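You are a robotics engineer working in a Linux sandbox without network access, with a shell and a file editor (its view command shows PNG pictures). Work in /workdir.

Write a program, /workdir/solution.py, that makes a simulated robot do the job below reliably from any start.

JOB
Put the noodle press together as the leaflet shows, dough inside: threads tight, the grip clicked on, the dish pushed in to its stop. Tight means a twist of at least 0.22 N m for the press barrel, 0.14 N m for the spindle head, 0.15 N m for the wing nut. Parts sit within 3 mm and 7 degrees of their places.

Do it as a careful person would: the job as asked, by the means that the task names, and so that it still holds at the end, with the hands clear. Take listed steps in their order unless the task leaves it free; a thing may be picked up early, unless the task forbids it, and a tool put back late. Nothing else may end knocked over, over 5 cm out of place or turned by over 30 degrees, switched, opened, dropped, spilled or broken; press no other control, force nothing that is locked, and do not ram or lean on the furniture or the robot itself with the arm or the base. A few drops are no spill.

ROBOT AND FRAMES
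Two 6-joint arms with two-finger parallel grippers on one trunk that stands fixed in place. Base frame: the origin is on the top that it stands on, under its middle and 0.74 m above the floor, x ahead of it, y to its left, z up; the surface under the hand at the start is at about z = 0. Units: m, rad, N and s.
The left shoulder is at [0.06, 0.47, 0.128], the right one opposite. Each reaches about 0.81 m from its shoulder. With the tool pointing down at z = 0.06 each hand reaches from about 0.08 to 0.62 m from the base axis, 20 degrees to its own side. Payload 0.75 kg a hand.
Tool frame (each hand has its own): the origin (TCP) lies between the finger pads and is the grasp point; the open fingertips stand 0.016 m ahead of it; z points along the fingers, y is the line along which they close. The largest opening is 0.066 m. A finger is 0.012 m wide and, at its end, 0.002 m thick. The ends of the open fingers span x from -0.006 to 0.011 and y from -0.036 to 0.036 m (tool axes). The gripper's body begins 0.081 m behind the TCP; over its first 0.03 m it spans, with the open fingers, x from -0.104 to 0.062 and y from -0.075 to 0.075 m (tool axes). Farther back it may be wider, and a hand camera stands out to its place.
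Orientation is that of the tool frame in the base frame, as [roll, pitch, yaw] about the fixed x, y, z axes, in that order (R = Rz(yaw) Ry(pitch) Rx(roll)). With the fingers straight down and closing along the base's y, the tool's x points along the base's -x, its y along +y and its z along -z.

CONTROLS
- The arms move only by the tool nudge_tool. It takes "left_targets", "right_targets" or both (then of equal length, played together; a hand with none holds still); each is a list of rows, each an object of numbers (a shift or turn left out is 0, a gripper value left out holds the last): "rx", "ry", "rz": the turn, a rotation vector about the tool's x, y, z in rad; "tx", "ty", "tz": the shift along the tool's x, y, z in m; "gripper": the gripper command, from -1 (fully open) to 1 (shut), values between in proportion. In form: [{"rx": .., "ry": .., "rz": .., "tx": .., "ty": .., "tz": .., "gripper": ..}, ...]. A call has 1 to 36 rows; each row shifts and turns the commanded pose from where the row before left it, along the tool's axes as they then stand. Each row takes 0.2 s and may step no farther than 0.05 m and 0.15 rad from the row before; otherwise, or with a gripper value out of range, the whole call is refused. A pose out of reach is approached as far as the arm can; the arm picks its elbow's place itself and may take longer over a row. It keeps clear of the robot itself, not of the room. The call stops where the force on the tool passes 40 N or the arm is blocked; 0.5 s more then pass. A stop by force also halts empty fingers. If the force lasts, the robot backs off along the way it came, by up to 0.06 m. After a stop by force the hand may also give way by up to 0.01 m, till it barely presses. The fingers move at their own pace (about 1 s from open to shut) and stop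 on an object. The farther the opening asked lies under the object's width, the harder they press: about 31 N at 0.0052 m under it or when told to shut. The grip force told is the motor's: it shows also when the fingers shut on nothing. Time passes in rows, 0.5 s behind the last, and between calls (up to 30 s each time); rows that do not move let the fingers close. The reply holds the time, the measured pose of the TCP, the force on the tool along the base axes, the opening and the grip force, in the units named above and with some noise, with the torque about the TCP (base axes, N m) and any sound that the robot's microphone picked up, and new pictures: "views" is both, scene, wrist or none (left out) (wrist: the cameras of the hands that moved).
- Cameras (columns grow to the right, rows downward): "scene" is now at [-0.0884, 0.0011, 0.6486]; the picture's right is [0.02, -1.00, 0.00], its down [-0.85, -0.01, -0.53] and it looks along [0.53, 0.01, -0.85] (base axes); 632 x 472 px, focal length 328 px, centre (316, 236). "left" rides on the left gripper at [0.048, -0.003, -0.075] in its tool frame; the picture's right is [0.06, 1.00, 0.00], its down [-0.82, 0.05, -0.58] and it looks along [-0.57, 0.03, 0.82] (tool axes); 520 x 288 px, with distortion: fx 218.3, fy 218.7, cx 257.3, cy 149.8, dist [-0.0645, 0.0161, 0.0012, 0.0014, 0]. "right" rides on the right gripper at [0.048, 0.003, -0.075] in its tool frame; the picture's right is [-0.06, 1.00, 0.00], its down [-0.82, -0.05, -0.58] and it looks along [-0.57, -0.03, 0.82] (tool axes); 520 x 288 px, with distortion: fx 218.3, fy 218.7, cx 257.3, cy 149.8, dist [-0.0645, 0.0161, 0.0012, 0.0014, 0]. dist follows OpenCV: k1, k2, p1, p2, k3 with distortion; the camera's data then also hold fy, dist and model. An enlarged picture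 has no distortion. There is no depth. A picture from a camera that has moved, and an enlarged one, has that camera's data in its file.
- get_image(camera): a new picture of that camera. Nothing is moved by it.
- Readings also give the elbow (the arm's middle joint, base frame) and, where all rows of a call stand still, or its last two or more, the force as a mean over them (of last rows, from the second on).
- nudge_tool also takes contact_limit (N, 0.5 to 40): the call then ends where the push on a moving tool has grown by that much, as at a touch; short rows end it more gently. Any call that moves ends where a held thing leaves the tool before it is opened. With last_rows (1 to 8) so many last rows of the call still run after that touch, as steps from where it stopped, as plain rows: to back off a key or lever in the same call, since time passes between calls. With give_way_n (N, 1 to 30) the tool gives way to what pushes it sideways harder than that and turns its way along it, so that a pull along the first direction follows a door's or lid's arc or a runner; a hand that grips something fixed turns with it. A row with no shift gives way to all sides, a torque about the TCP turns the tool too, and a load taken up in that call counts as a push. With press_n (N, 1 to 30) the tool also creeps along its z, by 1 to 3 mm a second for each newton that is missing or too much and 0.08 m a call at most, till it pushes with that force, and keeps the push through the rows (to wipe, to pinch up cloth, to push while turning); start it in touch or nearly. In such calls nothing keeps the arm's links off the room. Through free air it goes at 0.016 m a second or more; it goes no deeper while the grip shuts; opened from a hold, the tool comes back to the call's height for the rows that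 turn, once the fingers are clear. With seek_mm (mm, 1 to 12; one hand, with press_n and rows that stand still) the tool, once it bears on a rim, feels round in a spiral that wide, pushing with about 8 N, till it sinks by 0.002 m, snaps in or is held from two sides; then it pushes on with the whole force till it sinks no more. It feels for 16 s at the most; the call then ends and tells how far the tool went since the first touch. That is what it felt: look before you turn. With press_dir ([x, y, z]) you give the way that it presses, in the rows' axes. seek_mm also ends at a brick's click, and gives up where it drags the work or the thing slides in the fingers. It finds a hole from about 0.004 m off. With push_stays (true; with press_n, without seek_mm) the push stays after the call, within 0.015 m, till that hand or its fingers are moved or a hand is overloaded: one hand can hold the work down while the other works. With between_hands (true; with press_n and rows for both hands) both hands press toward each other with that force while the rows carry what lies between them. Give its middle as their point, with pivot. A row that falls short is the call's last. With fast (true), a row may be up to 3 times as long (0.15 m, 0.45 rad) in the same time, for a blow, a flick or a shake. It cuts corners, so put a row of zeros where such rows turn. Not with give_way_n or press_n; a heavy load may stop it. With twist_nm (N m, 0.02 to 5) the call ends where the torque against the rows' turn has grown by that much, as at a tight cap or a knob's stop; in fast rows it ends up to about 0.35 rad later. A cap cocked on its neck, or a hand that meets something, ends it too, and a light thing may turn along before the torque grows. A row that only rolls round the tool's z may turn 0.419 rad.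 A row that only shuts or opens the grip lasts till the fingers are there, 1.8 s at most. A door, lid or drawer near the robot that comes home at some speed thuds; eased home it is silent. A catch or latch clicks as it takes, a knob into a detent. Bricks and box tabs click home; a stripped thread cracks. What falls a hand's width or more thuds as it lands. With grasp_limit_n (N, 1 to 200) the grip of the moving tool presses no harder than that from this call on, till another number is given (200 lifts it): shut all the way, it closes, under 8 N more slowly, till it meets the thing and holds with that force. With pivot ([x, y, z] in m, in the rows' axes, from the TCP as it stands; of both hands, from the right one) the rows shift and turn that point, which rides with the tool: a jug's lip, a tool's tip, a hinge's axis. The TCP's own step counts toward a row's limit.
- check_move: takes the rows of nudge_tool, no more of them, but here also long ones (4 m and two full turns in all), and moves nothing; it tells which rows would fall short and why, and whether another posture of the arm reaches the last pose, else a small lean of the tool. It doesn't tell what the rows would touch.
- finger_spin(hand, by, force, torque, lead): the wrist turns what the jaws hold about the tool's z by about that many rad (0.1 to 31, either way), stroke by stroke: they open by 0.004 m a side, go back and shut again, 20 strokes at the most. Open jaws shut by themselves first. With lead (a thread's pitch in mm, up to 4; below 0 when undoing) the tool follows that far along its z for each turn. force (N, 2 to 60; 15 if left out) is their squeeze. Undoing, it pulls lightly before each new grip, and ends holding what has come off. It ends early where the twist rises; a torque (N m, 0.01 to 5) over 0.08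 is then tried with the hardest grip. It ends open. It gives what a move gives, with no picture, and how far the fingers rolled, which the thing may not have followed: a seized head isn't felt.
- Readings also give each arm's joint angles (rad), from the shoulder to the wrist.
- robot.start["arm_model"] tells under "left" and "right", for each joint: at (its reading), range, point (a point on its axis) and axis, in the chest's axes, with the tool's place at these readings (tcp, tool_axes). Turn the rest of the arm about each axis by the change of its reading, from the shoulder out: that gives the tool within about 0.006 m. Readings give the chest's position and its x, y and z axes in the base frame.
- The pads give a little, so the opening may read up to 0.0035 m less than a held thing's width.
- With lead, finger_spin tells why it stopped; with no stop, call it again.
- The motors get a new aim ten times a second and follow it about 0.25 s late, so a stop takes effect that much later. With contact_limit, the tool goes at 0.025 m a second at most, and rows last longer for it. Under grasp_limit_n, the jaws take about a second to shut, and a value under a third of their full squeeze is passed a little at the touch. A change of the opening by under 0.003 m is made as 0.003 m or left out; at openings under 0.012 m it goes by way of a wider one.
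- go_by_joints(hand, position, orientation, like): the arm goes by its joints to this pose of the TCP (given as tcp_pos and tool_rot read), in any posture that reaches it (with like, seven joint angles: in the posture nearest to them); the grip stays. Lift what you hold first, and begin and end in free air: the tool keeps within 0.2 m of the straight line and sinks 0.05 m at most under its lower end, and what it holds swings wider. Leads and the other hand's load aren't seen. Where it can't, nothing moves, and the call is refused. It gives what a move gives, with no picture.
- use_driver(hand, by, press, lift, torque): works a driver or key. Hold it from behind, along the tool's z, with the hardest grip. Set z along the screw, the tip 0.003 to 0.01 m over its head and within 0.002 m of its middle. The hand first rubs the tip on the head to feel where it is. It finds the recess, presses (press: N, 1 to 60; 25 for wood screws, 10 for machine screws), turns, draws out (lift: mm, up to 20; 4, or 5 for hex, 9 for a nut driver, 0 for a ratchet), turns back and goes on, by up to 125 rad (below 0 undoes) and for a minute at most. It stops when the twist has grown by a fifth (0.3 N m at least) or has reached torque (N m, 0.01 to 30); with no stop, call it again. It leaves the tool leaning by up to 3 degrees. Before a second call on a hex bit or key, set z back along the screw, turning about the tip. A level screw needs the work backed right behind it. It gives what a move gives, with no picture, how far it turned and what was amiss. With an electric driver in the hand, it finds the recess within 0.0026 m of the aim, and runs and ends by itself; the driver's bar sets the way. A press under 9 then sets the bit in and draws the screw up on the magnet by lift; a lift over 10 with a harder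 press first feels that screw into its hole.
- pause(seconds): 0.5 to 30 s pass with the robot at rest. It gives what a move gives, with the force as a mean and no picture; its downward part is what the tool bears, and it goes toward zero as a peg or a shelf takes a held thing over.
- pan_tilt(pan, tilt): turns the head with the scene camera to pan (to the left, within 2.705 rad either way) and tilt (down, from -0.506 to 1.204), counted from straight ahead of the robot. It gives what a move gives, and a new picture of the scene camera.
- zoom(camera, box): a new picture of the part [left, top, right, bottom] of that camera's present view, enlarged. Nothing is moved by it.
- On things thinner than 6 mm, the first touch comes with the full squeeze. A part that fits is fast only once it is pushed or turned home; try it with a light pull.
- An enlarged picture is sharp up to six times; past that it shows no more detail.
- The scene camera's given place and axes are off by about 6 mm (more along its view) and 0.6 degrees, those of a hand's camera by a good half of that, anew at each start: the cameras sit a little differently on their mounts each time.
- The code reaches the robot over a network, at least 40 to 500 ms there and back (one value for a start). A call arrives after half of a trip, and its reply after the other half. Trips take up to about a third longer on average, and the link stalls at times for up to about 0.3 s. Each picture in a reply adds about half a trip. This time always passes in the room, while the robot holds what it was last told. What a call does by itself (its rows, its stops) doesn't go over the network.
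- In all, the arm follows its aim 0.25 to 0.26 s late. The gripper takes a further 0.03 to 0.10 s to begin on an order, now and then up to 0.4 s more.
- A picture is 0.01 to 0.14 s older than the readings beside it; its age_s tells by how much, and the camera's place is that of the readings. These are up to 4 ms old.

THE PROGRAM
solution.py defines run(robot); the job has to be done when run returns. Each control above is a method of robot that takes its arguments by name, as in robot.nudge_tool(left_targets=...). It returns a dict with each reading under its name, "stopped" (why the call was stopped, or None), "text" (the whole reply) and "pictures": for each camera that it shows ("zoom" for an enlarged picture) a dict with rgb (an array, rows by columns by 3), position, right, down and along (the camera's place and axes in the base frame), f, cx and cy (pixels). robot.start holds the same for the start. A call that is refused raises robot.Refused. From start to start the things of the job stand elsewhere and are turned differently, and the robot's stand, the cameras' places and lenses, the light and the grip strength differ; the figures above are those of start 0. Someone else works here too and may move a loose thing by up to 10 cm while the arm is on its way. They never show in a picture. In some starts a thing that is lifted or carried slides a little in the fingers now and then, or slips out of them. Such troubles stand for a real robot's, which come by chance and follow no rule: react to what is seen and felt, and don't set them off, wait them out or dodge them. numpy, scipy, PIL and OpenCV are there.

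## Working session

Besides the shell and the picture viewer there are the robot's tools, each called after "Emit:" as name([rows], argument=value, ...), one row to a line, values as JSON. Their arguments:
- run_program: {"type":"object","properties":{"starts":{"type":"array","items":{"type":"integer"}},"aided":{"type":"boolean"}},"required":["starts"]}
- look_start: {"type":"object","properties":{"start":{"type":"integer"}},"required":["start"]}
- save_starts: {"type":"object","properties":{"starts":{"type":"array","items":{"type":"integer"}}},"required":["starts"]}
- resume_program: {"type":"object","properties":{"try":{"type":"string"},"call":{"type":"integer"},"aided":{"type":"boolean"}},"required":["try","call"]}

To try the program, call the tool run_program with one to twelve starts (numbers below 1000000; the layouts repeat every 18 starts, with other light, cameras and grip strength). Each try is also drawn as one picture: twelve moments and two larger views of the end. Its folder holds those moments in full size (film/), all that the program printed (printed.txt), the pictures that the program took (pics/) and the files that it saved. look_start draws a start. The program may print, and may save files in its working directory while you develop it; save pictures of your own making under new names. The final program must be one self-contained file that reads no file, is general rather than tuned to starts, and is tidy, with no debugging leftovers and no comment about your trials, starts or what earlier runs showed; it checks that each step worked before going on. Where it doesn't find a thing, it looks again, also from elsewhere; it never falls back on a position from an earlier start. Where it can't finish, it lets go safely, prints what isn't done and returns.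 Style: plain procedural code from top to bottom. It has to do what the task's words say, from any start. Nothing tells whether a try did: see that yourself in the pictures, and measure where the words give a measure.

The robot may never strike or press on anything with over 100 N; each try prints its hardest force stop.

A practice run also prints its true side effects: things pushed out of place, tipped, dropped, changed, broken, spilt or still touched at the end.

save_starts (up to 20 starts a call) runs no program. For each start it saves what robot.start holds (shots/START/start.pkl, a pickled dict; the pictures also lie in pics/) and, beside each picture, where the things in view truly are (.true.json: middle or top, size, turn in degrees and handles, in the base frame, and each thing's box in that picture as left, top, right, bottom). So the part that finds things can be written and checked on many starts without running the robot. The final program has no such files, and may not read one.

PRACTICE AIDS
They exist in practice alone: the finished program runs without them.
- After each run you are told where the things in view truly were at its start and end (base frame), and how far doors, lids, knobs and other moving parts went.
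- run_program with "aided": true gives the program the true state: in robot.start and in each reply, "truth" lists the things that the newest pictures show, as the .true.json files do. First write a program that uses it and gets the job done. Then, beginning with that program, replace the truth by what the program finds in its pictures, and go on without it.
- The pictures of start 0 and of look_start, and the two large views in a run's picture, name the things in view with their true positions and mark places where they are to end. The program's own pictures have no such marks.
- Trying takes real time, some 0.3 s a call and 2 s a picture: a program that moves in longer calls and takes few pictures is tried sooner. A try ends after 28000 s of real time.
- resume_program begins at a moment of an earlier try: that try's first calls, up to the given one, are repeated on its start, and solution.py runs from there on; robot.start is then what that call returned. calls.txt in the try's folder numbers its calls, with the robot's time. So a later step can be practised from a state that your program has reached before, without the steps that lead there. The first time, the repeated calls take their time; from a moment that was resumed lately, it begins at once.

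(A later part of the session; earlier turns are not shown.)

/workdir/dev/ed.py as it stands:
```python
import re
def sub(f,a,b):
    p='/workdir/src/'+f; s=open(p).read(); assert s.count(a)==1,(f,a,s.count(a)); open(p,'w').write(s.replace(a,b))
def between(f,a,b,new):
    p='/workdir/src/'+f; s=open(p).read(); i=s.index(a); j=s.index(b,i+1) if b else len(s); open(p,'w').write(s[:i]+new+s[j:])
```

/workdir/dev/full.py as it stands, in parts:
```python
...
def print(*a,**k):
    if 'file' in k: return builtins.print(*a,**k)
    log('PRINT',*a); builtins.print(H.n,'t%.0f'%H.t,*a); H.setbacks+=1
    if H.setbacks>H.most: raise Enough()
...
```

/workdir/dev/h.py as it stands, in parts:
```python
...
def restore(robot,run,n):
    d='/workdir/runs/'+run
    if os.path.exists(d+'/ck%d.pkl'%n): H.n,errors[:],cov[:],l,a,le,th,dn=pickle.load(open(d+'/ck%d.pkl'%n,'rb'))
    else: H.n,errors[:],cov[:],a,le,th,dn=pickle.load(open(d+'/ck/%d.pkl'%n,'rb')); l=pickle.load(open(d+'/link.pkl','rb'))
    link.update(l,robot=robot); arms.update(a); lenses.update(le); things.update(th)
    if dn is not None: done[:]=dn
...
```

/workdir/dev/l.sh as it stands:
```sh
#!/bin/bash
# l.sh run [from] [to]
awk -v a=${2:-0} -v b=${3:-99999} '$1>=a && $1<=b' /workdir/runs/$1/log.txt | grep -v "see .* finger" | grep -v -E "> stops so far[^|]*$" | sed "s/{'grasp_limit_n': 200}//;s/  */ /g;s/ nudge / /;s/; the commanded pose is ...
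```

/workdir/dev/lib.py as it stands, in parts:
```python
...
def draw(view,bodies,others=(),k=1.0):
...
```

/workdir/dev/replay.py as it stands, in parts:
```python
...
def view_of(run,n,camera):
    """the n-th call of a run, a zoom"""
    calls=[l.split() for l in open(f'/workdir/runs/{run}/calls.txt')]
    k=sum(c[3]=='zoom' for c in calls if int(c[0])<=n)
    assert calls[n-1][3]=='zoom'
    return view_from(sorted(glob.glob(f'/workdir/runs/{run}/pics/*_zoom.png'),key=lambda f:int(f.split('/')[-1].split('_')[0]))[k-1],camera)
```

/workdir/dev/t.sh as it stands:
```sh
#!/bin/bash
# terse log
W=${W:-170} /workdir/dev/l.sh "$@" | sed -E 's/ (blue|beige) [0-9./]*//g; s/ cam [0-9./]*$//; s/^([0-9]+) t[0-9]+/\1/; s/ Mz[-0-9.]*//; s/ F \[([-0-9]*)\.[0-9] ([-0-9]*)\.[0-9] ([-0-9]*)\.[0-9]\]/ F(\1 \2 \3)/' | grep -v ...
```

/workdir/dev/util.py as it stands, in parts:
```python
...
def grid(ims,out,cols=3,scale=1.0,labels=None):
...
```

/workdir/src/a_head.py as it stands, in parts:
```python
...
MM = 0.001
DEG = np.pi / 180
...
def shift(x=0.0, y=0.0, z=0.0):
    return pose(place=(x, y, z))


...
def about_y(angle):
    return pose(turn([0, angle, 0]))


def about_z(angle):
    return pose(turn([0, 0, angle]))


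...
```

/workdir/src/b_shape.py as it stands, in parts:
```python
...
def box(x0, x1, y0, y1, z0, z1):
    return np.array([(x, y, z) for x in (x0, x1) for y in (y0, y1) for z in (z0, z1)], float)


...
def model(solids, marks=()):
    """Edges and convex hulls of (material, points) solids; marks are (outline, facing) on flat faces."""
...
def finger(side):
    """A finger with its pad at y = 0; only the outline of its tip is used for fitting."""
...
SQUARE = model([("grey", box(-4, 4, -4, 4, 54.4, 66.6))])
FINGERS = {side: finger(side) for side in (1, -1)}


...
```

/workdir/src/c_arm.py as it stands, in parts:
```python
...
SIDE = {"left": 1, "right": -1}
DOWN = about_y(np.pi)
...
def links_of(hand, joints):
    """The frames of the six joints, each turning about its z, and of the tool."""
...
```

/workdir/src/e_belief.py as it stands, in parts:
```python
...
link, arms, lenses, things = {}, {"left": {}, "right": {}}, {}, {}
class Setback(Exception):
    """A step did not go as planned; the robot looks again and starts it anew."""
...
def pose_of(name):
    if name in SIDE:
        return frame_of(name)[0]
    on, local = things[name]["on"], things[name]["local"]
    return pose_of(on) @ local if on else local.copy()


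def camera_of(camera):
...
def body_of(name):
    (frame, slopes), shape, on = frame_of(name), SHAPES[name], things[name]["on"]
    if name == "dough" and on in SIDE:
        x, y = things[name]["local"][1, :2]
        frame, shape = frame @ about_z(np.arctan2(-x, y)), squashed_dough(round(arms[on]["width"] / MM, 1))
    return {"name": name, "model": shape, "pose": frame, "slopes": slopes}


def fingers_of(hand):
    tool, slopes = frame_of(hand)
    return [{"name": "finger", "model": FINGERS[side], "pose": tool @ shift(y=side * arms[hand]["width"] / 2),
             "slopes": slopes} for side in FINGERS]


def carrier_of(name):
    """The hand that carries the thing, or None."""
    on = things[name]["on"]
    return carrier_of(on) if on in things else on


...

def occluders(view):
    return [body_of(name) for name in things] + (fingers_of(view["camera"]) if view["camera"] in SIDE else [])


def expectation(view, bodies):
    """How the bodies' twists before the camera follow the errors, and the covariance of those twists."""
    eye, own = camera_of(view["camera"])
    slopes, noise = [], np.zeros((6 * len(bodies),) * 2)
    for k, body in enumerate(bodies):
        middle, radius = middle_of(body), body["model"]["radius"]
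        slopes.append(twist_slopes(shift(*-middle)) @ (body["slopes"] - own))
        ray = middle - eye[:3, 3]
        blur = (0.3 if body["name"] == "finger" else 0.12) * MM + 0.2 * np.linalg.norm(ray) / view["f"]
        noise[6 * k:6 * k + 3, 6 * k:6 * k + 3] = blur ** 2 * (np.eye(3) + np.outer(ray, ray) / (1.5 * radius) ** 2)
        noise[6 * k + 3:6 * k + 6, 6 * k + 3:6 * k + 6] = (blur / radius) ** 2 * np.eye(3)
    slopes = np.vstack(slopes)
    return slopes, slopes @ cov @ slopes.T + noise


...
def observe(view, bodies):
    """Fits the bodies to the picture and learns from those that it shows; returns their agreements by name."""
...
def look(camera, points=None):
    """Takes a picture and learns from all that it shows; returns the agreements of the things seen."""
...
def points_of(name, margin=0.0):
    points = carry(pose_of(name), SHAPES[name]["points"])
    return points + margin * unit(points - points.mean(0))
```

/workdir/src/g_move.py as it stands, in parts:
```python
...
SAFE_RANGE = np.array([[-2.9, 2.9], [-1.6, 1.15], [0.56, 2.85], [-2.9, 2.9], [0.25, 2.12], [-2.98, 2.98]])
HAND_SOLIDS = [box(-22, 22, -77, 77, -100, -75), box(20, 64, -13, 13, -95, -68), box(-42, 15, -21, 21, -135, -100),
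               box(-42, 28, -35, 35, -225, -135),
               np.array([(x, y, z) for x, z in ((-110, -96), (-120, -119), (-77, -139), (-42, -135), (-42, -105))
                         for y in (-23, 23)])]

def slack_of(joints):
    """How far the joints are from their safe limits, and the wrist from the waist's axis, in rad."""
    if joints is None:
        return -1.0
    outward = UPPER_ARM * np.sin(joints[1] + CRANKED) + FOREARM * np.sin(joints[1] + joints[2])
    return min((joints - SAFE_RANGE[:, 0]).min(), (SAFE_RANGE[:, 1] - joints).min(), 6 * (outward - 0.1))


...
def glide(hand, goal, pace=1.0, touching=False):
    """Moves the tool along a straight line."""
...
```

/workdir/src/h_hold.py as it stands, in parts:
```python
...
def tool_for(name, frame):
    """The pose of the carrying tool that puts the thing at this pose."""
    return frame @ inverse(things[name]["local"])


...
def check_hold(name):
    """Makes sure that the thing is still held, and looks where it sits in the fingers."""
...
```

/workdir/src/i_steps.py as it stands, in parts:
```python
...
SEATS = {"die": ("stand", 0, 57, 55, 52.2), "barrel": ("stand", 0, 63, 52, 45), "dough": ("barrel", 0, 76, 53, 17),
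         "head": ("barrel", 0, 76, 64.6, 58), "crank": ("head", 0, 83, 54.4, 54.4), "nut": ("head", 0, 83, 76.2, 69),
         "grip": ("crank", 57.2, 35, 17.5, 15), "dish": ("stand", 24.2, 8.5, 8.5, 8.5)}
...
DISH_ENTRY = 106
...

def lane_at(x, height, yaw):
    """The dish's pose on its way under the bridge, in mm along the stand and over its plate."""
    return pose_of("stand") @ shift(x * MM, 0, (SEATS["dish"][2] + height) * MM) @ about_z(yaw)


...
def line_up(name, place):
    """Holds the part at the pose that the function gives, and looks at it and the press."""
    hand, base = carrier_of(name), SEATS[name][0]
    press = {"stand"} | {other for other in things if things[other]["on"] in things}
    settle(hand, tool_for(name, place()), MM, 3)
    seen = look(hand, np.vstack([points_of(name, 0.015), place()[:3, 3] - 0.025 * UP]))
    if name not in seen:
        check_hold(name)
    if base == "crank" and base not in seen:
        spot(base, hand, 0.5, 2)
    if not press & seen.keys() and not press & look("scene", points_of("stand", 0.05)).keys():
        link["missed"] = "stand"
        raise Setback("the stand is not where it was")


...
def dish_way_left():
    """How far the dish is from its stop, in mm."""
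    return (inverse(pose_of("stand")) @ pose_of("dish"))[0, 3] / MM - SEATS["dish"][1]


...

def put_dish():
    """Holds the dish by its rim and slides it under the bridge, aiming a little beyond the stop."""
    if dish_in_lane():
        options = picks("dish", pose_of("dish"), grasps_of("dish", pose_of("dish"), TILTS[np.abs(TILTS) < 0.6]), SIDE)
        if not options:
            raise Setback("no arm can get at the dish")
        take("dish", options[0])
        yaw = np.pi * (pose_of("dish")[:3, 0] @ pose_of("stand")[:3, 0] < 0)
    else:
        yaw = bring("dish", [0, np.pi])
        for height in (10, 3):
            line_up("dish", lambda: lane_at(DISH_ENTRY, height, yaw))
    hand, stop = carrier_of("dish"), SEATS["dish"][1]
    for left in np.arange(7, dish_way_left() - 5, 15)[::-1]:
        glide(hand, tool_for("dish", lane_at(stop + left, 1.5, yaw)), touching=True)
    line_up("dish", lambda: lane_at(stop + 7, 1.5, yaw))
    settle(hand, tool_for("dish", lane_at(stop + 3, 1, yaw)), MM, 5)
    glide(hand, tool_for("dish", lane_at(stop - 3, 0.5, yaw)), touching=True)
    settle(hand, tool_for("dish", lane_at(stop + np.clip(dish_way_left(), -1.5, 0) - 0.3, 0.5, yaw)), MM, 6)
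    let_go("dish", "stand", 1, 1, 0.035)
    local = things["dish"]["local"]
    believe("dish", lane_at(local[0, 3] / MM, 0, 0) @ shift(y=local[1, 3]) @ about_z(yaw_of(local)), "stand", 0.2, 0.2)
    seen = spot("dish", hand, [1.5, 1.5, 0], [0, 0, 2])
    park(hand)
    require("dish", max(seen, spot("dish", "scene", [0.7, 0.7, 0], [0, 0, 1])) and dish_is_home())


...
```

Emit:
run_program(starts=[11,8,13,14])

```text
start 11: the program ran to its end; ended at 174 s after 102 calls; force stops 0; side effects: none; picture: runs/039_start11/film.png
truly, at the start (base frame, m): noodle press stand middle [0.373, 0.024, 0.028], turned 85.0 degrees; noodle die middle [0.211, 0.482, 0.005], turned -52.0 degrees; dough roll middle [0.216, 0.165, 0.023], turned 97.0 degrees; crank middle [0.426, -0.227, 0.025], turned -53.0 degrees; noodle dish middle [0.256, -0.327, 0.018], turned 155.0 degrees; press barrel middle [0.334, 0.327, 0.036], turned -90.0 degrees; spindle head middle [0.328, 0.262, 0.037], turned -126.0 degrees; wing nut middle [0.177, -0.077, 0.009], turned 139.0 degrees; crank grip middle [0.338, -0.069, 0.011], turned 172.0 degrees; blue prep board middle [0.363, -0.244, 0.008], turned -90.0 degrees; beige prep board middle [0.317, 0.297, 0.004], turned -111.0 degrees; noodle press leaflet middle [0.593, 0.025, 0.133], turned -90.0 degrees
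truly, at the end (base frame, m): noodle press stand middle [0.211, 0.045, 0.028], turned 79.0 degrees; noodle die middle [0.211, 0.482, 0.005], turned -52.0 degrees; dough roll middle [0.216, 0.165, 0.023], turned 97.0 degrees; crank middle [0.426, -0.227, 0.025], turned -53.0 degrees; noodle dish middle [0.213, 0.046, 0.018], turned 79.0 degrees; press barrel middle [0.334, 0.327, 0.036], turned -90.0 degrees; spindle head middle [0.328, 0.262, 0.037], turned -126.0 degrees; wing nut middle [0.177, -0.077, 0.009], turned 139.0 degrees; crank grip middle [0.338, -0.069, 0.011], turned 172.0 degrees; napkin middle [0.343, 0.603, 0.019], its own corners [[0.338, 0.617, 0.001], [0.279, 0.532, 0.001], [0.434, 0.566, 0.001], [0.398, 0.73, -0.017]], 23% lying open; beige prep board middle [0.317, 0.297, 0.004], turned -111.0 degrees; blue prep board middle [0.363, -0.244, 0.008], turned -90.0 degrees
102 t174 The noodle press is put together.

start 8: the program ran to its end; ended at 159 s after 93 calls; force stops 0; side effects: none; picture: runs/039_start8/film.png
truly, at the start (base frame, m): noodle press stand middle [0.321, 0.087, 0.028], turned -25.0 degrees; noodle die middle [0.352, 0.451, 0.013], turned 104.0 degrees; dough roll middle [0.361, 0.248, 0.027], turned -34.0 degrees; crank middle [0.128, -0.259, 0.025], turned 77.0 degrees; noodle dish middle [0.261, -0.342, 0.017], turned 151.0 degrees; press barrel middle [0.241, 0.338, 0.036], turned -146.0 degrees; spindle head middle [0.329, 0.343, 0.037], turned 78.0 degrees; wing nut middle [0.417, -0.174, 0.009], turned -104.0 degrees; crank grip middle [0.298, -0.101, 0.019], turned -157.0 degrees; blue prep board middle [0.239, -0.194, 0.008], turned -94.0 degrees; noodle press leaflet middle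 [0.542, 0.086, 0.133], turned -87.0 degrees; beige prep board middle [0.295, 0.357, 0.004], turned -89.0 degrees
truly, at the end (base frame, m): noodle press stand middle [0.209, 0.062, 0.028], turned -21.0 degrees; noodle die middle [0.352, 0.451, 0.013], turned 104.0 degrees; dough roll middle [0.361, 0.248, 0.027], turned -34.0 degrees; crank middle [0.128, -0.259, 0.025], turned 77.0 degrees; noodle dish middle [0.208, 0.061, 0.018], turned 160.0 degrees; press barrel middle [0.241, 0.338, 0.036], turned -146.0 degrees; spindle head middle [0.329, 0.343, 0.037], turned 78.0 degrees; wing nut middle [0.417, -0.174, 0.009], turned -104.0 degrees; crank grip middle [0.296, -0.095, 0.019], turned 121.0 degrees; napkin middle [0.293, 0.653, 0.019], its own corners [[0.288, 0.667, 0.001], [0.229, 0.582, 0.001], [0.384, 0.616, 0.001], [0.348, 0.78, -0.017]], 23% lying open; beige prep board middle [0.295, 0.357, 0.004], turned -89.0 degrees; blue prep board middle [0.239, -0.194, 0.008], turned -94.0 degrees
93 t158 The noodle press is put together.

start 13: the program ran to its end; ended at 344 s after 177 calls; force stops 0; side effects: none; picture: runs/039_start13/film.png
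truly, at the start (base frame, m): noodle press stand middle [0.385, 0.093, 0.028], turned -97.0 degrees; noodle die middle [0.234, 0.002, 0.005], turned 30.0 degrees; dough roll middle [0.372, 0.261, 0.027], turned 125.0 degrees; crank middle [0.312, -0.124, 0.029], turned -116.0 degrees; noodle dish middle [0.417, -0.29, 0.018], turned 70.0 degrees; press barrel middle [0.291, 0.355, 0.046], turned 85.0 degrees; spindle head middle [0.415, 0.354, 0.037], turned -64.0 degrees; wing nut middle [0.19, -0.159, 0.009], turned 107.0 degrees; crank grip middle [0.192, -0.085, 0.011], turned -155.0 degrees; beige prep board middle [0.351, 0.35, 0.004], turned -95.0 degrees; blue prep board middle [0.348, -0.21, 0.008], turned -90.0 degrees; noodle press leaflet middle [0.593, 0.075, 0.133], turned -90.0 degrees; napkin middle [0.344, 0.653, 0.019], its own corners [[0.339, 0.667, 0.001], [0.279, 0.582, 0.001], [0.434, 0.616, 0.001], [0.398, 0.78, -0.017]], 23% lying open
truly, at the end (base frame, m): noodle press stand middle [0.26, 0.039, 0.028], turned -98.0 degrees; noodle die middle [0.14, 0.212, 0.005], turned 10.0 degrees; dough roll middle [0.372, 0.261, 0.027], turned 125.0 degrees; crank middle [0.312, -0.124, 0.029], turned -116.0 degrees; noodle dish middle [0.258, 0.039, 0.018], turned -98.0 degrees; press barrel middle [0.291, 0.355, 0.046], turned 85.0 degrees; spindle head middle [0.415, 0.354, 0.037], turned -64.0 degrees; wing nut middle [0.19, -0.159, 0.009], turned 107.0 degrees; crank grip middle [0.192, -0.085, 0.011], turned -155.0 degrees; napkin middle [0.344, 0.653, 0.019], its own corners [[0.339, 0.667, 0.001], [0.279, 0.582, 0.001], [0.434, 0.616, 0.001], [0.398, 0.78, -0.017]], 23% lying open; beige prep board middle [0.351, 0.35, 0.004], turned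 -95.0 degrees; blue prep board middle [0.348, -0.21, 0.008], turned -90.0 degrees
94 t177 the dish: the stand is not where it was
125 t243 the dish: the stand is not where it was
177 t344 The noodle press is put together.

start 14: the program ran to its end; ended at 428 s after 223 calls; force stops 0; side effects: none; picture: runs/039_start14/film.png
truly, at the start (base frame, m): noodle press stand middle [0.375, -0.035, 0.028], turned -106.0 degrees; noodle die middle [0.163, 0.118, 0.005], turned 33.0 degrees; dough roll middle [0.316, 0.33, 0.027], turned 72.0 degrees; crank middle [0.324, -0.22, 0.022], turned 110.0 degrees; noodle dish middle [0.422, -0.438, 0.018], turned 79.0 degrees; press barrel middle [0.298, 0.152, 0.036], turned 19.0 degrees; spindle head middle [0.397, 0.205, 0.037], turned 175.0 degrees; wing nut middle [0.192, -0.002, 0.009], turned -67.0 degrees; crank grip middle [0.187, -0.2, 0.011], turned 156.0 degrees; beige prep board middle [0.346, 0.21, 0.004], turned -90.0 degrees; blue prep board middle [0.35, -0.384, 0.008], turned -83.0 degrees; noodle press leaflet middle [0.593, -0.075, 0.133], turned -90.0 degrees
truly, at the end (base frame, m): noodle press stand middle [0.332, -0.058, 0.028], turned -128.0 degrees; noodle die middle [0.163, 0.118, 0.005], turned 33.0 degrees; dough roll middle [0.316, 0.33, 0.027], turned 72.0 degrees; crank middle [0.324, -0.22, 0.022], turned 111.0 degrees; noodle dish middle [0.285, -0.047, 0.018], turned -63.0 degrees; press barrel middle [0.298, 0.152, 0.036], turned 19.0 degrees; spindle head middle [0.397, 0.205, 0.037], turned 175.0 degrees; wing nut middle [0.195, 0.008, 0.008], turned -48.0 degrees; crank grip middle [0.187, -0.2, 0.011], turned 156.0 degrees; beige prep board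 middle [0.346, 0.21, 0.004], turned -90.0 degrees; noodle press leaflet middle [0.593, -0.075, 0.133], turned -90.0 degrees; blue prep board middle [0.351, -0.385, 0.008], turned -83.0 degrees
96 t179 the dish: the dish has slid in the fingers
130 t256 the dish: the dish has slid in the fingers
201 t390 the dish: the dish has slid in the fingers
223 t427 the dish: the dish is not where it was
```

```bash
cd /workdir; W=130 dev/t.sh 039_start14 66 131 | grep -v "finger" | cut -c1-130 | head -110
```

```text
66 see right dish 0.80/2.3
67 R 6 [464.1 -404.2 29.8] z[-2.4 -13.4]v yaw169 F(2 1 7) w22.4/0 
68 R 4 [464.2 -404.2 29.7] z[-2.5 -13.3]v yaw169 F(-1 2 8) w22.3/0 
69 R 4 [464.5 -404.4 29.7] z[-2.3 -13.4]v yaw169 F(3 3 8) w22.6/0 
70 R 4 [464.5 -404.4 29.8] z[-2.3 -13.6]v yaw169 F(-0 3 8) w22.6/0 
71 R 4 [464.6 -404.5 29.8] z[-2.2 -13.5]v yaw169 F(-1 3 9) w22.6/0 
72 R 1 [465.7 -407.4 29.9] z[-2.1 -13.6]v yaw169 F(-0 2 8) w2.9/30 
73 R 7 [464.6 -409.8 62.0] z[-2.2 -13.6]v yaw169 F(0 1 -7) w2.5/30 
74 see right dish 0.81/2.5
75 R 36 [270.2 -77.5 132.1] z[4.9 13.0]v yaw-83 F(6 8 -0) w2.4/30 
76 R 14 [181.0 -57.1 49.4] z[4.0 8.2]v yaw-18 F(-1 1 3) w2.4/30 
77 see right dish 0.66/2.8
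77 see right stand 0.78/1.8
78 R 5 [180.0 -53.3 37.9] z[-0.4 9.3]v yaw-18 F(-4 -6 1) w2.4/30 
79 R 4 [179.8 -53.8 38.3] z[-0.6 9.1]v yaw-18 F(0 -0 -5) w2.3/30 
80 R 4 [179.2 -52.5 38.9] z[-0.8 9.4]v yaw-18 F(-0 -2 -4) w2.3/30 
81 see right dish 0.63/0.7
81 see right stand 0.72/0.2
82 R 4 [179.6 -51.2 34.8] z[-0.6 9.8]v yaw-17 F(0 -1 8) w2.4/30 
83 R 4 [179.2 -50.7 33.7] z[-0.7 10.1]v yaw-18 F(-1 -5 5) w2.5/30 
84 R 4 [179.5 -49.7 34.6] z[-0.5 9.9]v yaw-17 F(-1 -6 4) w2.4/30 
85 see right dish 0.49/0.2
85 see right stand 0.77/0.2
86 R 5 [181.7 -50.5 33.4] z[-1.2 10.3]v yaw-16 F(-3 1 9) w2.6/30 
87 R 7 [186.7 -52.1 33.5] z[-1.6 10.1]v yaw-15 F(-9 -4 5) w2.8/30 
88 R 8 [190.4 -53.5 33.5] z[-2.2 10.0]v yaw-13 F(-13 -5 4) w2.8/30 
89 R 9 [202.7 -58.0 32.9] z[-2.2 9.9]v yaw-13 F(-13 -5 5) w3.6/30 
90 R 9 [215.5 -61.8 32.4] z[-2.6 9.7]v yaw-13 F(-16 -5 8) w4.6/30 
91 R 7 [217.2 -59.8 32.5] z[-2.3 10.1]v yaw-13 F(-11 -0 5) w4.2/30 
92 R 7 [236.3 -72.3 29.7] z[-1.4 9.1]v yaw-16 F(-16 0 9) w7.1/30 
93 R 5 [250.3 -75.8 30.1] z[-0.6 9.2]v yaw-17 F(-16 -3 2) w7.9/30 
94 see right NONE
95 see right NONE
96 see right NONE
97 R 3 [252.0 -76.3 30.2] z[-0.4 9.1]v yaw-17 F(-15 -1 4) w7.9/30 
98 R 1 [276.4 -85.7 30.4] z[0.7 9.6]v yaw-21 F(-6 -1 1) w26.3/2 
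99 R 9 [310.0 -118.5 87.8] z[2.5 9.2]v yaw-26 F(-0 0 -6) w25.9/0 
100 R 1 [310.2 -118.2 88.1] z[2.5 9.2]v yaw-27 F(0 0 -5) w43.9/0 
101 R 9 [311.3 -129.4 137.3] z[3.0 9.0]v yaw-27 F(0 1 -4) w43.9/0 
102 R 25 [245.6 -500.4 277.5] z[0.2 1.0]v yaw180 F(4 -0 4) w43.9/0 
104 see scene head 0.78/0.2 dough 0.84/0.2 barrel 0.82/0.2 die 0.86/0.2
104 see scene crank 0.85/0.2 grip 0.82/0.1
105 see scene crank 0.86/0.2 grip 0.85/0.1
106 see scene crank 0.85/0.1 grip 0.85/0.1
106 DO locate stand
107 see scene stand 0.64/0.7
108 see scene crank 0.86/0.0 stand 0.64/0.2
109 see scene crank 0.86/0.0 stand 0.69/0.1
109 DO locate dish
110 see scene dish 0.87/0.4
111 see scene die 0.90/0.1 nut 0.54/3.4 stand 0.68/0.1 dish 0.91/0.1
111 DO take dish R+0 c0.5
112 R 1 [243.6 -501.2 277.1] z[-0.0 1.2]v yaw179 F(1 1 0) w22.9/0 
113 R 22 [250.8 -50.2 97.6] z[5.9 -10.5]v yaw-148 F(-4 -11 -0) w22.9/0 
114 R 4 [244.8 -45.7 101.9] z[5.7 -10.2]v yaw-147 F(-1 -1 -3) w22.9/0 
115 see right crank 0.78/2.0 nut 0.79/2.8 stand 0.72/2.0 dish 0.88/4.3
116 R 8 [249.9 -52.1 55.6] z[6.3 -10.6]v yaw-147 F(-0 1 4) w22.9/0 
117 see right crank 0.74/0.4 nut 0.76/1.1 stand 0.64/0.6 dish 0.79/0.4
118 R 6 [252.6 -58.5 27.5] z[7.0 -10.2]v yaw-146 F(0 2 4) w22.9/0 
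119 R 4 [252.8 -57.8 29.1] z[6.5 -9.9]v yaw-147 F(-0 1 -5) w22.9/0 
120 R 4 [255.9 -56.6 32.6] z[7.1 -9.5]v yaw-147 F(2 7 -4) w22.9/0 
121 R 4 [253.2 -60.2 29.1] z[6.7 -10.1]v yaw-147 F(5 11 -2) w22.9/0 
122 R 4 [253.2 -59.0 30.3] z[6.5 -10.2]v yaw-147 F(-3 -10 0) w22.9/0 
123 R 1 [253.2 -57.8 30.2] z[6.6 -10.0]v yaw-147 F(-1 -4 1) w2.2/30 
124 R 7 [251.5 -59.0 55.1] z[6.0 -10.8]v yaw-147 F(2 2 -16) w4.6/30 
125 see right NONE
125 see right crank 0.75/0.3 nut 0.68/0.4
126 see right dish 0.51/12.2
126 see right crank 0.76/0.1 nut 0.69/0.0
126 DO set_down dish [380.0 -400.0 8.0] z[0.0 0.0]^ yaw-90
127 R 36 [419.3 -367.3 84.0] z[-14.1 -2.1]v yaw88 F(1 1 2) w2.2/30 
128 R 2 [414.0 -366.8 71.3] z[-15.5 -1.0]v yaw90 F(1 2 3) w2.2/30 
129 see right NONE
130 see right NONE
130 DO put_away dish
131 R 8 [413.9 -369.5 111.4] z[-15.8 -0.8]v yaw90 F(1 1 -6) w2.2/30 
```

```bash
cd /workdir && cat dev/m.py; python dev/m.py 039_start14 70 131 4 0.6
```

```text
import sys,glob,re,numpy as np
sys.path.insert(0,'/workdir/dev')
from util import *
# m.py run a b [cols] [scale]: montage of overlays with call numbers in a..b
run,a,b=sys.argv[1],int(sys.argv[2]),int(sys.argv[3]); cols=int(sys.argv[4]) if len(sys.argv)>4 else 2; sc=float(sys.argv[5]) if len(sys.argv)>5 else 1
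fs=[f for f in sorted(glob.glob(f'/workdir/runs/{run}/v*.jpg')) if a<=int(re.search(r'/v(\d+)',f)[1])<=b]
ims=[np.array(Image.open(f)) for f in fs]
grid(ims,'/tmp/a.png',cols,sc,labels=[f.split('/')[-1] for f in fs]); print(len(fs))
18
```

View /tmp/a.png

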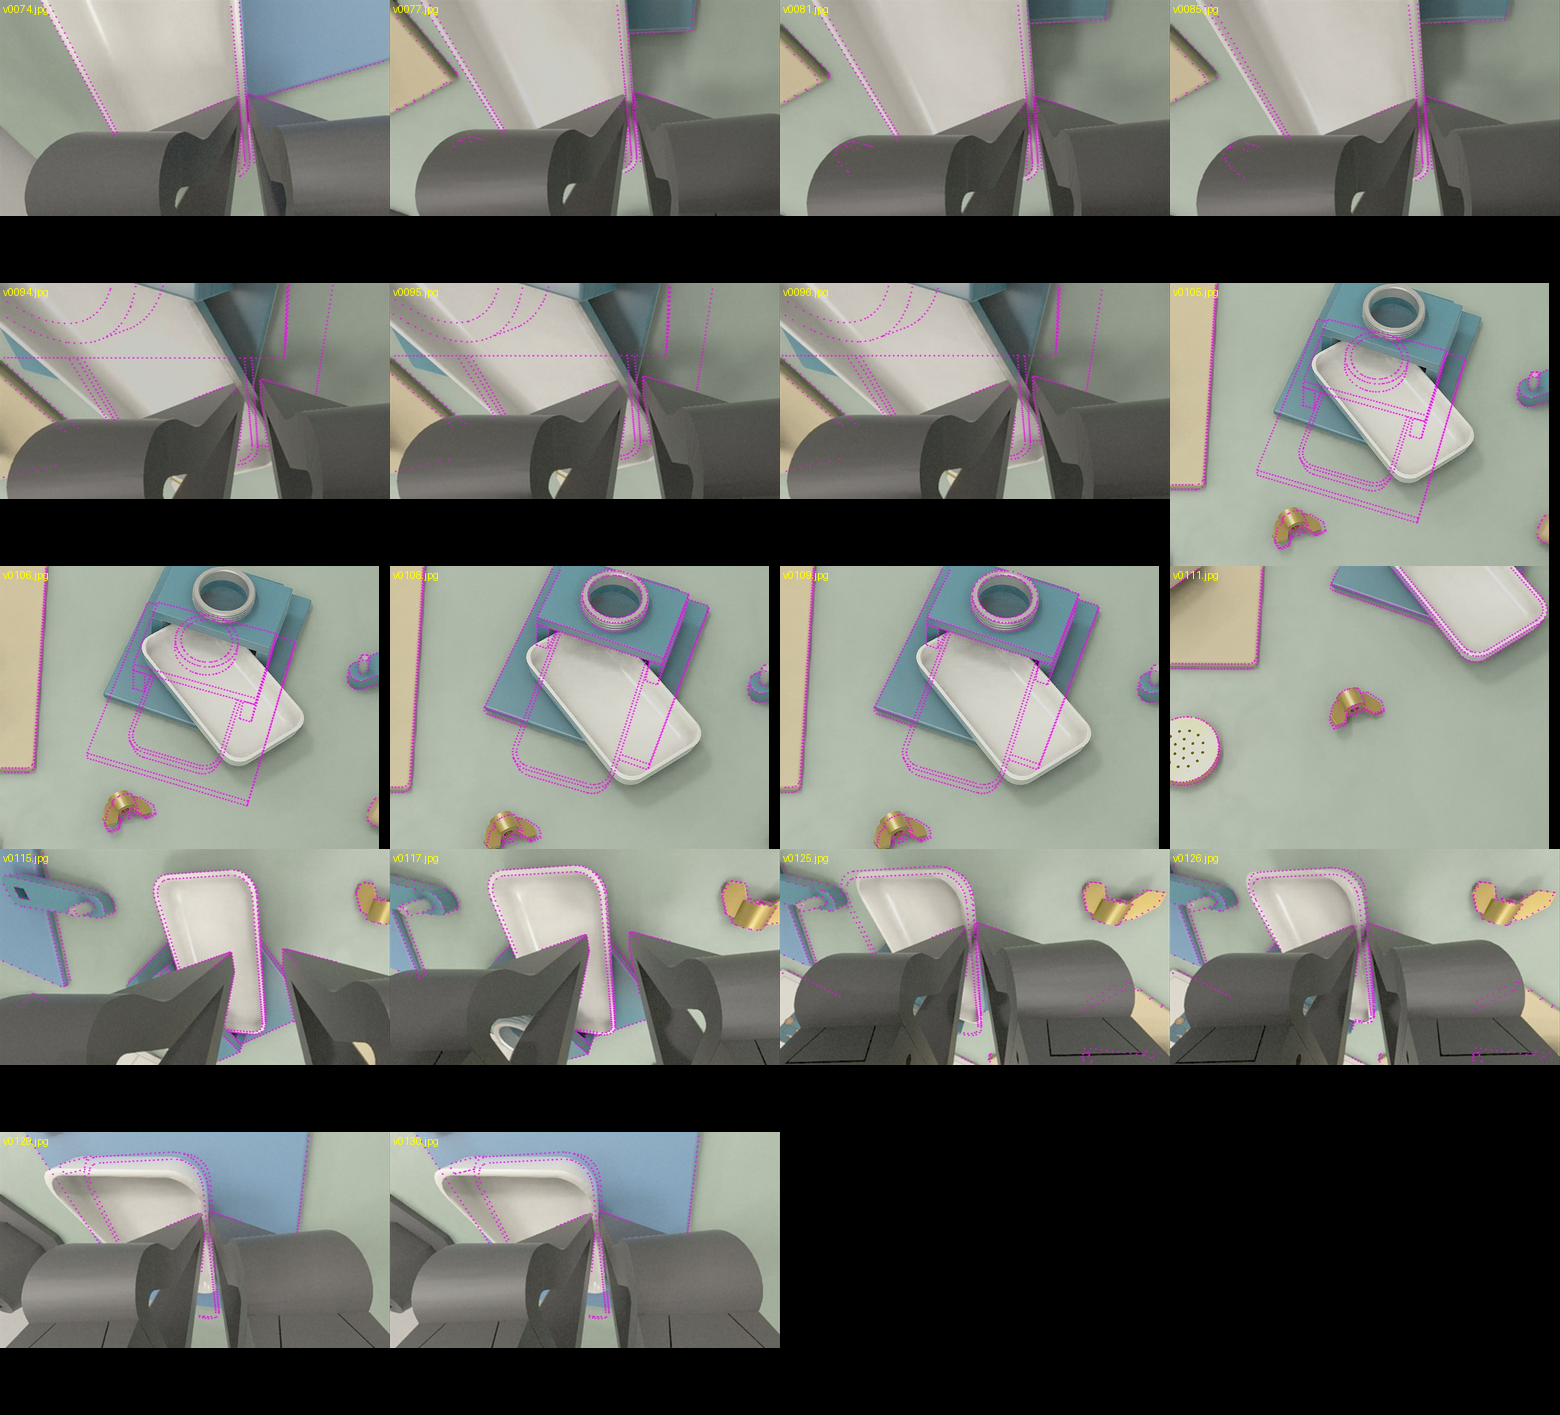

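```bash
cd /workdir && grep -E "DO |PRINT|STEP" runs/039_start13/log.txt | cut -c1-110; W=130 dev/t.sh 039_start13 86 94 | grep -v "finger" | cut -c1-130 | tail -12;  W=130 dev/t.sh 039_start13 118 125 | grep -v "finger" | cut -c1-130 | tail -12; cat /tmp/d0.txt | cut -c1-330
```

```text
1 t1 STEP looking round
5 t9   DO locate  stand
6 t9   DO locate  beige
7 t9   DO locate  blue
8 t9   DO locate  leaflet
9 t9   DO locate  dish
10 t9   DO locate  head
11 t9   DO locate  dough
12 t9   DO locate  barrel
13 t9   DO locate  die
14 t9   DO locate  crank
15 t9   DO locate  grip
16 t9   DO locate  nut
34 t54 STEP the dish
37 t59   DO take die L+0 c0.0
48 t94   DO set_down die [140.0 220.0 0.0] z[0.0 0.0]^ yaw-21
57 t108   DO drag_stand [290.0 50.0 -0.1] z[0.0 0.0]^ yaw173
57 t108   DO take stand L+0 c0.0
77 t145   DO take dish R+0 c0.7
94 t177 PRINT the dish: the stand is not where it was
94 t177   DO put_away dish
104 t207   DO locate  stand
105 t207   DO locate  dish
106 t207   DO take dish R+0 c0.7
125 t243 PRINT the dish: the stand is not where it was
125 t243   DO put_away dish
134 t272   DO locate  stand
135 t272   DO locate  dish
136 t272   DO take dish R+0 c0.7
177 t344 PRINT The noodle press is put together.
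89 see right dish 0.76/0.3
89 see right stand 0.49/1.4 dough 0.83/1.7 nut 0.73/1.2
90 R 4 [144.5 25.5 34.7] z[1.8 8.8]v yaw172 F(-0 -0 1) w2.2/33 
91 R 4 [144.5 26.2 35.5] z[1.7 9.6]v yaw173 F(2 13 -5) w2.2/33 
92 R 4 [145.0 27.3 37.5] z[1.7 9.6]v yaw173 F(-0 0 -7) w2.2/32 
93 see right dish 0.78/0.1
93 see right dough 0.92/0.5
94 see scene dish 0.49/0.6
94 see scene die 0.80/0.3
94 PRINT the dish: the stand is not where it was
94 DO put_away dish

120 R 4 [144.1 25.3 35.6] z[1.3 8.3]v yaw172 F(0 10 -5) w2.2/33 
121 R 4 [144.5 27.3 38.4] z[1.4 8.8]v yaw172 F(-1 1 -7) w2.2/33 
122 see right dish 0.75/0.1
122 see right dough 0.86/0.2 nut 0.86/0.4 stand 0.48/0.4
123 R 4 [144.7 26.0 33.5] z[1.3 8.8]v yaw172 F(-1 1 2) w2.2/33 
124 see right dish 0.74/0.0
124 see right dough 0.92/0.3
125 see scene dish 0.46/0.4
125 see scene die 0.82/0.1
125 PRINT the dish: the stand is not where it was
125 DO put_away dish

0 stand:R+15(0.3)>(275,-37 +0 gap58) die:L-15(0.2) barrel:L-15(0.2) [R 0.25] dough:L-15(0.8) head:L+70(1.1) [R 0.34] crank:R+0(0.1) nut:R+70(1.8) [R 0.34] grip:R+110(2.1) dish:R-15(1.6) | 40s ['the die 22s', 'the crank 7s']
1 grip:R-90(0.1)>(25,-21 LYING) stand:R-15(0.3)>(260,-25 +0 gap21) die:L+0(0.0) barrel:L-70(1.0) [R 0.27] dough:L+15(0.8) head:L+15(0.2) [R 0.28] crank:L-15(0.3) nut:R-90(2.9) [R 0.30] grip:R+50(0.8) dish:R-15(1.5) | 31s ['the die 19s']
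2 stand:L-15(0.3)>(290,38 +0 gap28) die:L-15(0.2) barrel:L-70(1.5) [L 0.34] dough:L+0(0.4) head:L+0(0.0) [L 0.29] crank:L+0(0.3) nut:R+90(1.2) [L 0.13] grip:L+70(1.2) dish:R-15(1.2) | 24s ['the die 10s']
3 stand:R+0(0.0)>(245,-25 +0 gap20) die:L+15(0.5) barrel:L+0(0.1) [R 0.25] dough:L+15(0.8) head:L-50(0.9) [R 0.30] crank:R+0(0.2)>(12,-27) crank:R+0(0.5) nut:R+90(1.2) [R 0.35] grip:R-70(1.9) dish:R-15(1.5) | 31s ['the die 18s']
4 stand:R+0(0.0)>(260,-62 +0 gap16) die:L+15(0.2) barrel:L-70(1.0) [R 0.27] dough:L+30(1.1) head:L-90(1.1) [R 0.27] crank:R+30(0.6) nut:R-70(2.9) [R 0.34] grip:R-70(1.4) dish:R-15(1.4) | 22s ['the die 12s']
5 stand:R+15(0.3)>(230,-12 +0 gap17) die:L+30(0.7) barrel:L-70(1.0) [L 0.27] dough:L+0(0.6) head:L-70(0.9) [L 0.27] crank:R-110(0.2)>(59,-48 LYING) crank:R-55(0.2)>(60,-47) crank:R+0(0.2) nut:R-70(2.8) [R 0.30] grip:R+50(0.8) dish:R+30(1.5) | 19s ['the die 8s']
6 stand:L+0(0.3)>(320,63 +0 gap47) die:L+0(0.2) barrel:L+0(0.0) [L 0.31] dough:L+0(0.4) head:L-70(0.9) [L 0.31] crank:R-55(3.4)>(35,-19) crank:R+30(0.7) nut:R+90(3.4) [L 0.34] grip:R+90(3.2) dish:R-15(1.0) | 39s ['the die 28s']
7 stand:L-15(0.3)>(200,0 -20 gap27) die:L+0(0.0) barrel:L-90(1.3) [R 0.30] dough:L+0(0.4) head:L+0(0.0) [R 0.30] crank:R+0(0.2) nut:R+90(1.5) [R 0.28] grip:R+90(1.1) dish:R+15(1.7) | 29s ['the die 18s']
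8 stand:L+0(0.0)>(200,88 +0 gap21) die:L+0(0.0) barrel:L+45(1.2) [L 0.27] dough:L+0(0.4) head:L+55(0.9) [L 0.27] crank:R+15(0.1)>(20,-19) crank:R-30(0.8) nut:R-70(1.0) [L 0.50] grip:R+55(1.9) dish:R-15(1.6) | 18s ['the die 7s']
9 crank:R+0(0.8)>(33,-24) stand:R-15(0.3)>(260,-37 +0 gap72) die:L+0(0.4) barrel:L+15(0.2) [R 0.27] dough:L+15(0.7) head:L+40(0.9) [R 0.26] crank:R+0(0.0) nut:R-90(1.2) [R 0.37] grip:R-70(0.9) dish:R+30(1.8) | 33s ['the die 15s', 'the crank 8s']
10 nut:R-90(0.1)>(39,-26 LYING) stand:L+22(0.5)>(260,-25 +0 gap15) die:L+0(0.1) barrel:L-15(0.2) [R 0.31] dough:L+15(0.7) head:L-70(0.9) [R 0.25] crank:R+0(0.0)>(13,-23) crank:R+0(0.2) nut:R-70(1.1) [R 0.30] grip:R+90(1.8) dish:R-15(1.9) | 36s ['the die 17s']
11 stand:R-15(0.3)>(215,50 +0 gap26) die:L+30(0.7) barrel:L-70(1.5) [L 0.25] dough:L+0(0.6) head:L+70(1.3) [L 0.25] crank:R+30(0.6) nut:R+90(1.9) [L 0.44] grip:R+55(1.2) dish:R-15(1.4) | 20s ['the die 10s']
12 crank:R+0(0.1)>(17,-20) stand:R+0(0.0)>(230,-12 +0 gap23) die:L+15(0.7) barrel:L+50(0.9) [R 0.30] dough:L+0(0.6) head:L+0(0.0) [L 0.30] crank:R+0(0.2) nut:R-70(3.1) [R 0.30] grip:R+110(2.2) dish:R+15(1.7) | 21s ['the die 11s']
13 die:L+0(0.0)>(12,18) stand:L+0(0.0)>(290,38 +0 gap28) die:L+0(0.0) barrel:L+0(0.0) [L 0.32] dough:L+0(0.4) head:L+55(0.9) [L 0.27] crank:L-15(2.8) nut:R-70(1.1) [L 0.28] grip:R+50(0.8) dish:R-15(1.5) | 30s ['the die 19s']
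14 stand:R+15(0.3)>(320,-62 +0 gap23) die:L-15(0.8) barrel:L-90(1.1) [R 0.26] dough:L+30(1.1) head:L-70(0.9) [R 0.26] crank:R+0(0.1) nut:L+90(1.1) [R 0.14] grip:R-90(1.1) dish:R-15(1.4) | 38s ['the die 20s', 'the crank 6s']
15 die:L+0(0.1)>(12,16) stand:L-22(0.6)>(305,50 +0 gap66) die:L+0(0.0) barrel:L-70(0.9) [L 0.27] dough:L+0(0.5) head:L+70(0.9) [L 0.31] crank:R+90(0.0)>(35,-22 LYING) crank:R-55(0.7)>(37,-21) crank:R-30(1.4) nut:R-70(1.3) [L 0.32] grip:R-50(0.8) dish:R-15(1.2) | 47s ['the die 32s']
16 die:L+0(0.0) barrel:L+70(1.2) [L 0.27] dough:L+40(1.1) head:L+0(0.0) [L 0.26] crank:R+0(0.2)>(12,7) crank:L-15(0.4) nut:R+90(3.0) [L 0.20] grip:L+55(0.8) dish:R-15(1.8) | 45s ['the die 35s']
17 nut:L-90(0.1)>(19,17 LYING) stand:L+0(0.0)>(215,13 +0 gap23) die:L+0(0.3) barrel:L+70(1.1) [L 0.31] dough:L+0(0.4) head:L+0(0.0) [R 0.27] crank:R-15(0.7) nut:L-55(1.0) [R 0.11] grip:R+50(0.8) dish:R+15(1.7) | 22s ['the die 12s']
```

```bash
cd /workdir && python dev/m.py 039_start13 85 94 2 0.8
```

```text
4
```

View /tmp/a.png

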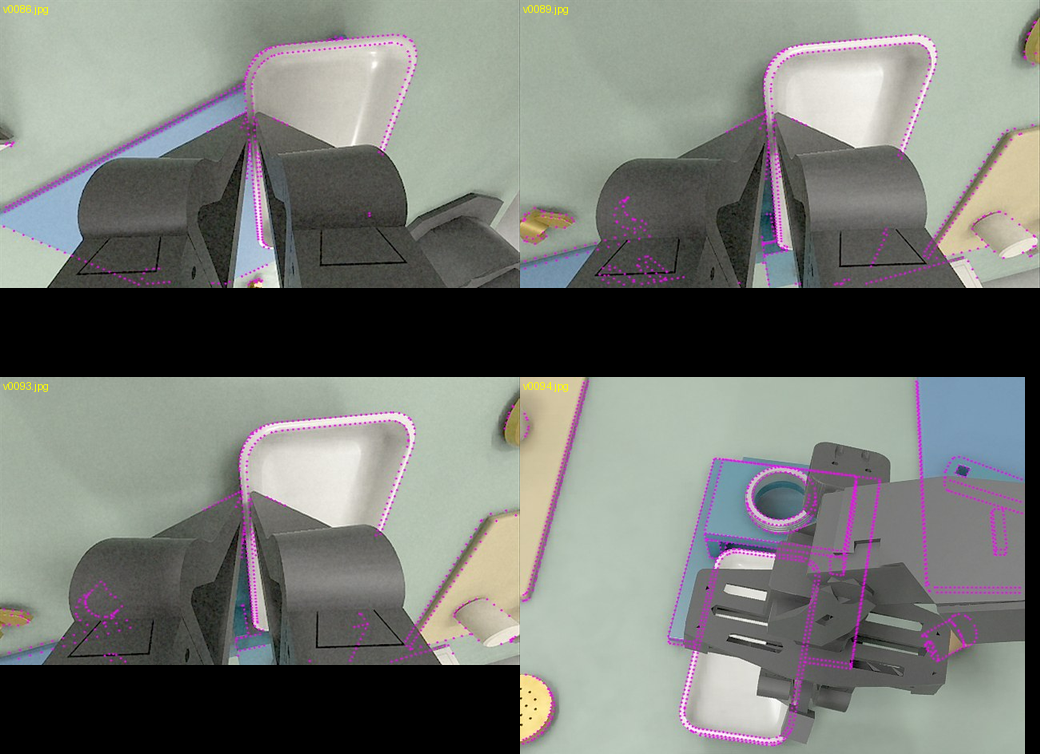

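```bash
cd /workdir && python - <<'E'
exec(open('/workdir/dev/ed.py').read())
# hand solids move to the shapes
s=open('src/g_move.py').read(); i=s.index('HAND_SOLIDS = ['); j=s.index('\n\n\ndef slack_of'); solids=s[i:j]; open('src/g_move.py','w').write(s[:i].rstrip('\n')+s[j:])
sub('b_shape.py','FINGERS = {side: finger(side) for side in (1, -1)}\n','FINGERS = {side: finger(side) for side in (1, -1)}\n'+solids+'''
HAND_SHAPE = model([("black", solid) for solid in HAND_SOLIDS])
FOREARM_SHAPE = model([("black", box(-28, 28, -28, 28, 0, 300))])
''')
between('e_belief.py','def occluders(view):','\n\n\ndef expectation','''def limbs_of(hand):
    """Rough bodies for a hand and its forearm."""
    forearm = links_of(hand, arms[hand]["joints"])[3] @ (DOWN if hand == "right" else np.eye(4))
    return [{"name": "limb", "model": HAND_SHAPE, "pose": pose_of(hand)},
            {"name": "limb", "model": FOREARM_SHAPE, "pose": forearm}, *fingers_of(hand)]


def occluders(view):
    robot = fingers_of(view["camera"]) if view["camera"] in SIDE else limbs_of("left") + limbs_of("right")
    return [body_of(name) for name in things] + robot''')
sub('i_steps.py','''def lane_at(x, height, yaw):
    """The dish's pose on its way under the bridge, in mm along the stand and over its plate."""
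    return pose_of("stand") @ shift(x * MM, 0, (SEATS["dish"][2] + height) * MM) @ about_z(yaw)''','''def lane_at(x, height, yaw, dip=0.0):
    """The dish's pose on its way under the bridge, in mm along the stand and over its plate, nose down by dip."""
    return pose_of("stand") @ shift(x * MM, 0, (SEATS["dish"][2] + height) * MM) @ about_y(-dip * DEG) @ about_z(yaw)''')
sub('i_steps.py','''    if not press & seen.keys() and not press & look("scene", points_of("stand", 0.05)).keys():
''','''    if not press & seen.keys() and not press & look("scene", points_of("stand", 0.05)).keys() and name != "dish":
''')
sub('i_steps.py','''def put_dish():
    """Holds the dish by its rim and slides it under the bridge, aiming a little beyond the stop."""
''','''def slide_dish(yaw):
    """Slides the held dish to just before the stop; where it catches, it is drawn back and held more nose down."""
    hand = carrier_of("dish")
    for dip in (0, 3, 6):
        for left in np.arange(7, dish_way_left() - 4, 12)[::-1]:
            glide(hand, tool_for("dish", lane_at(SEATS["dish"][1] + left, 1.5 + dip / 2, yaw, dip)), touching=True)
            if dish_way_left() > left + 6:
                break
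        else:
            return
        glide(hand, tool_for("dish", lane_at(DISH_ENTRY + 4, 4, yaw)))
        check_hold("dish")
        look("scene", points_of("stand", 0.05))
    raise Setback("the dish catches on the bridge")


def put_dish():
    """Holds the dish by its rim and slides it under the bridge, aiming a little beyond the stop."""
''')
sub('i_steps.py','''    for left in np.arange(7, dish_way_left() - 5, 15)[::-1]:
        glide(hand, tool_for("dish", lane_at(stop + left, 1.5, yaw)), touching=True)
''','''    slide_dish(yaw)
''')
E
cat dev/replay.py; cat > /tmp/t1.py <<'E'
exec(open('/workdir/dev/replay.py').read())
from util import *
ims=[]
for run,n in (('039_start13',94),('039_start13',125),('038_start11',571)):
    restore(None,run,n-1); v=view_of(run,n,'scene')
    print(observe(v,[body_of(x) for x in things if x!='leaflet' and not carrier_of(x)]))
    v['pose']=camera_of('scene')[0]; ims.append(draw(v,occluders(v)))
grid(ims,'/tmp/a.png',3,0.8)
E
python /tmp/t1.py
```

```text
exec(open('/workdir/dev/h.py').read())
import json
H.f=sys.stdout; H.pics=False
def picture(f):
    j=json.load(open(f[:-4]+'.json')); j['rgb']=np.array(Image.open(f).convert('RGB')); return j
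def view_from(f,camera):
    v=make_view(picture(f)); v['camera']=camera; v['pose']=camera_of(camera)[0]; return v
def view_of(run,n,camera):
    """the n-th call of a run, a zoom"""
    calls=[l.split() for l in open(f'/workdir/runs/{run}/calls.txt')]
    k=sum(c[3]=='zoom' for c in calls if int(c[0])<=n)
    assert calls[n-1][3]=='zoom'
    return view_from(sorted(glob.glob(f'/workdir/runs/{run}/pics/*_zoom.png'),key=lambda f:int(f.split('/')[-1].split('_')[0]))[k-1],camera)
93 t0     see scene stand 0.79/0.2 beige 0.72/0.3 blue 0.78/0.0 die 0.81/0.2 cam 0.1/0.00
{'stand': np.float64(0.7879108786582947), 'beige': np.float64(0.7179456353187561), 'blue': np.float64(0.7787696123123169), 'die': np.float64(0.8127636313438416)}
124 t0     see scene stand 0.78/0.2 beige 0.72/0.2 blue 0.78/0.1 die 0.82/0.1 cam 0.1/0.00
{'stand': np.float64(0.7826096415519714), 'beige': np.float64(0.7177818417549133), 'blue': np.float64(0.7805609107017517), 'die': np.float64(0.8208219408988953)}
570 t0     see scene stand 0.56/0.4 beige 0.71/0.3 blue 0.56/0.2 head 0.84/0.3 barrel 0.77/0.3 crank 0.82/0.3 grip 0.70/0.2 nut 0.82/0.3 cam 0.3/0.02
{'stand': np.float64(0.5553551912307739), 'beige': np.float64(0.7079985737800598), 'blue': np.float64(0.5582676529884338), 'head': np.float64(0.8444664478302002), 'barrel': np.float64(0.7704064846038818), 'crank': np.float64(0.8235464096069336), 'grip': np.float64(0.6972305178642273), 'nut': np.float64(0.8243151307106018)}
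```

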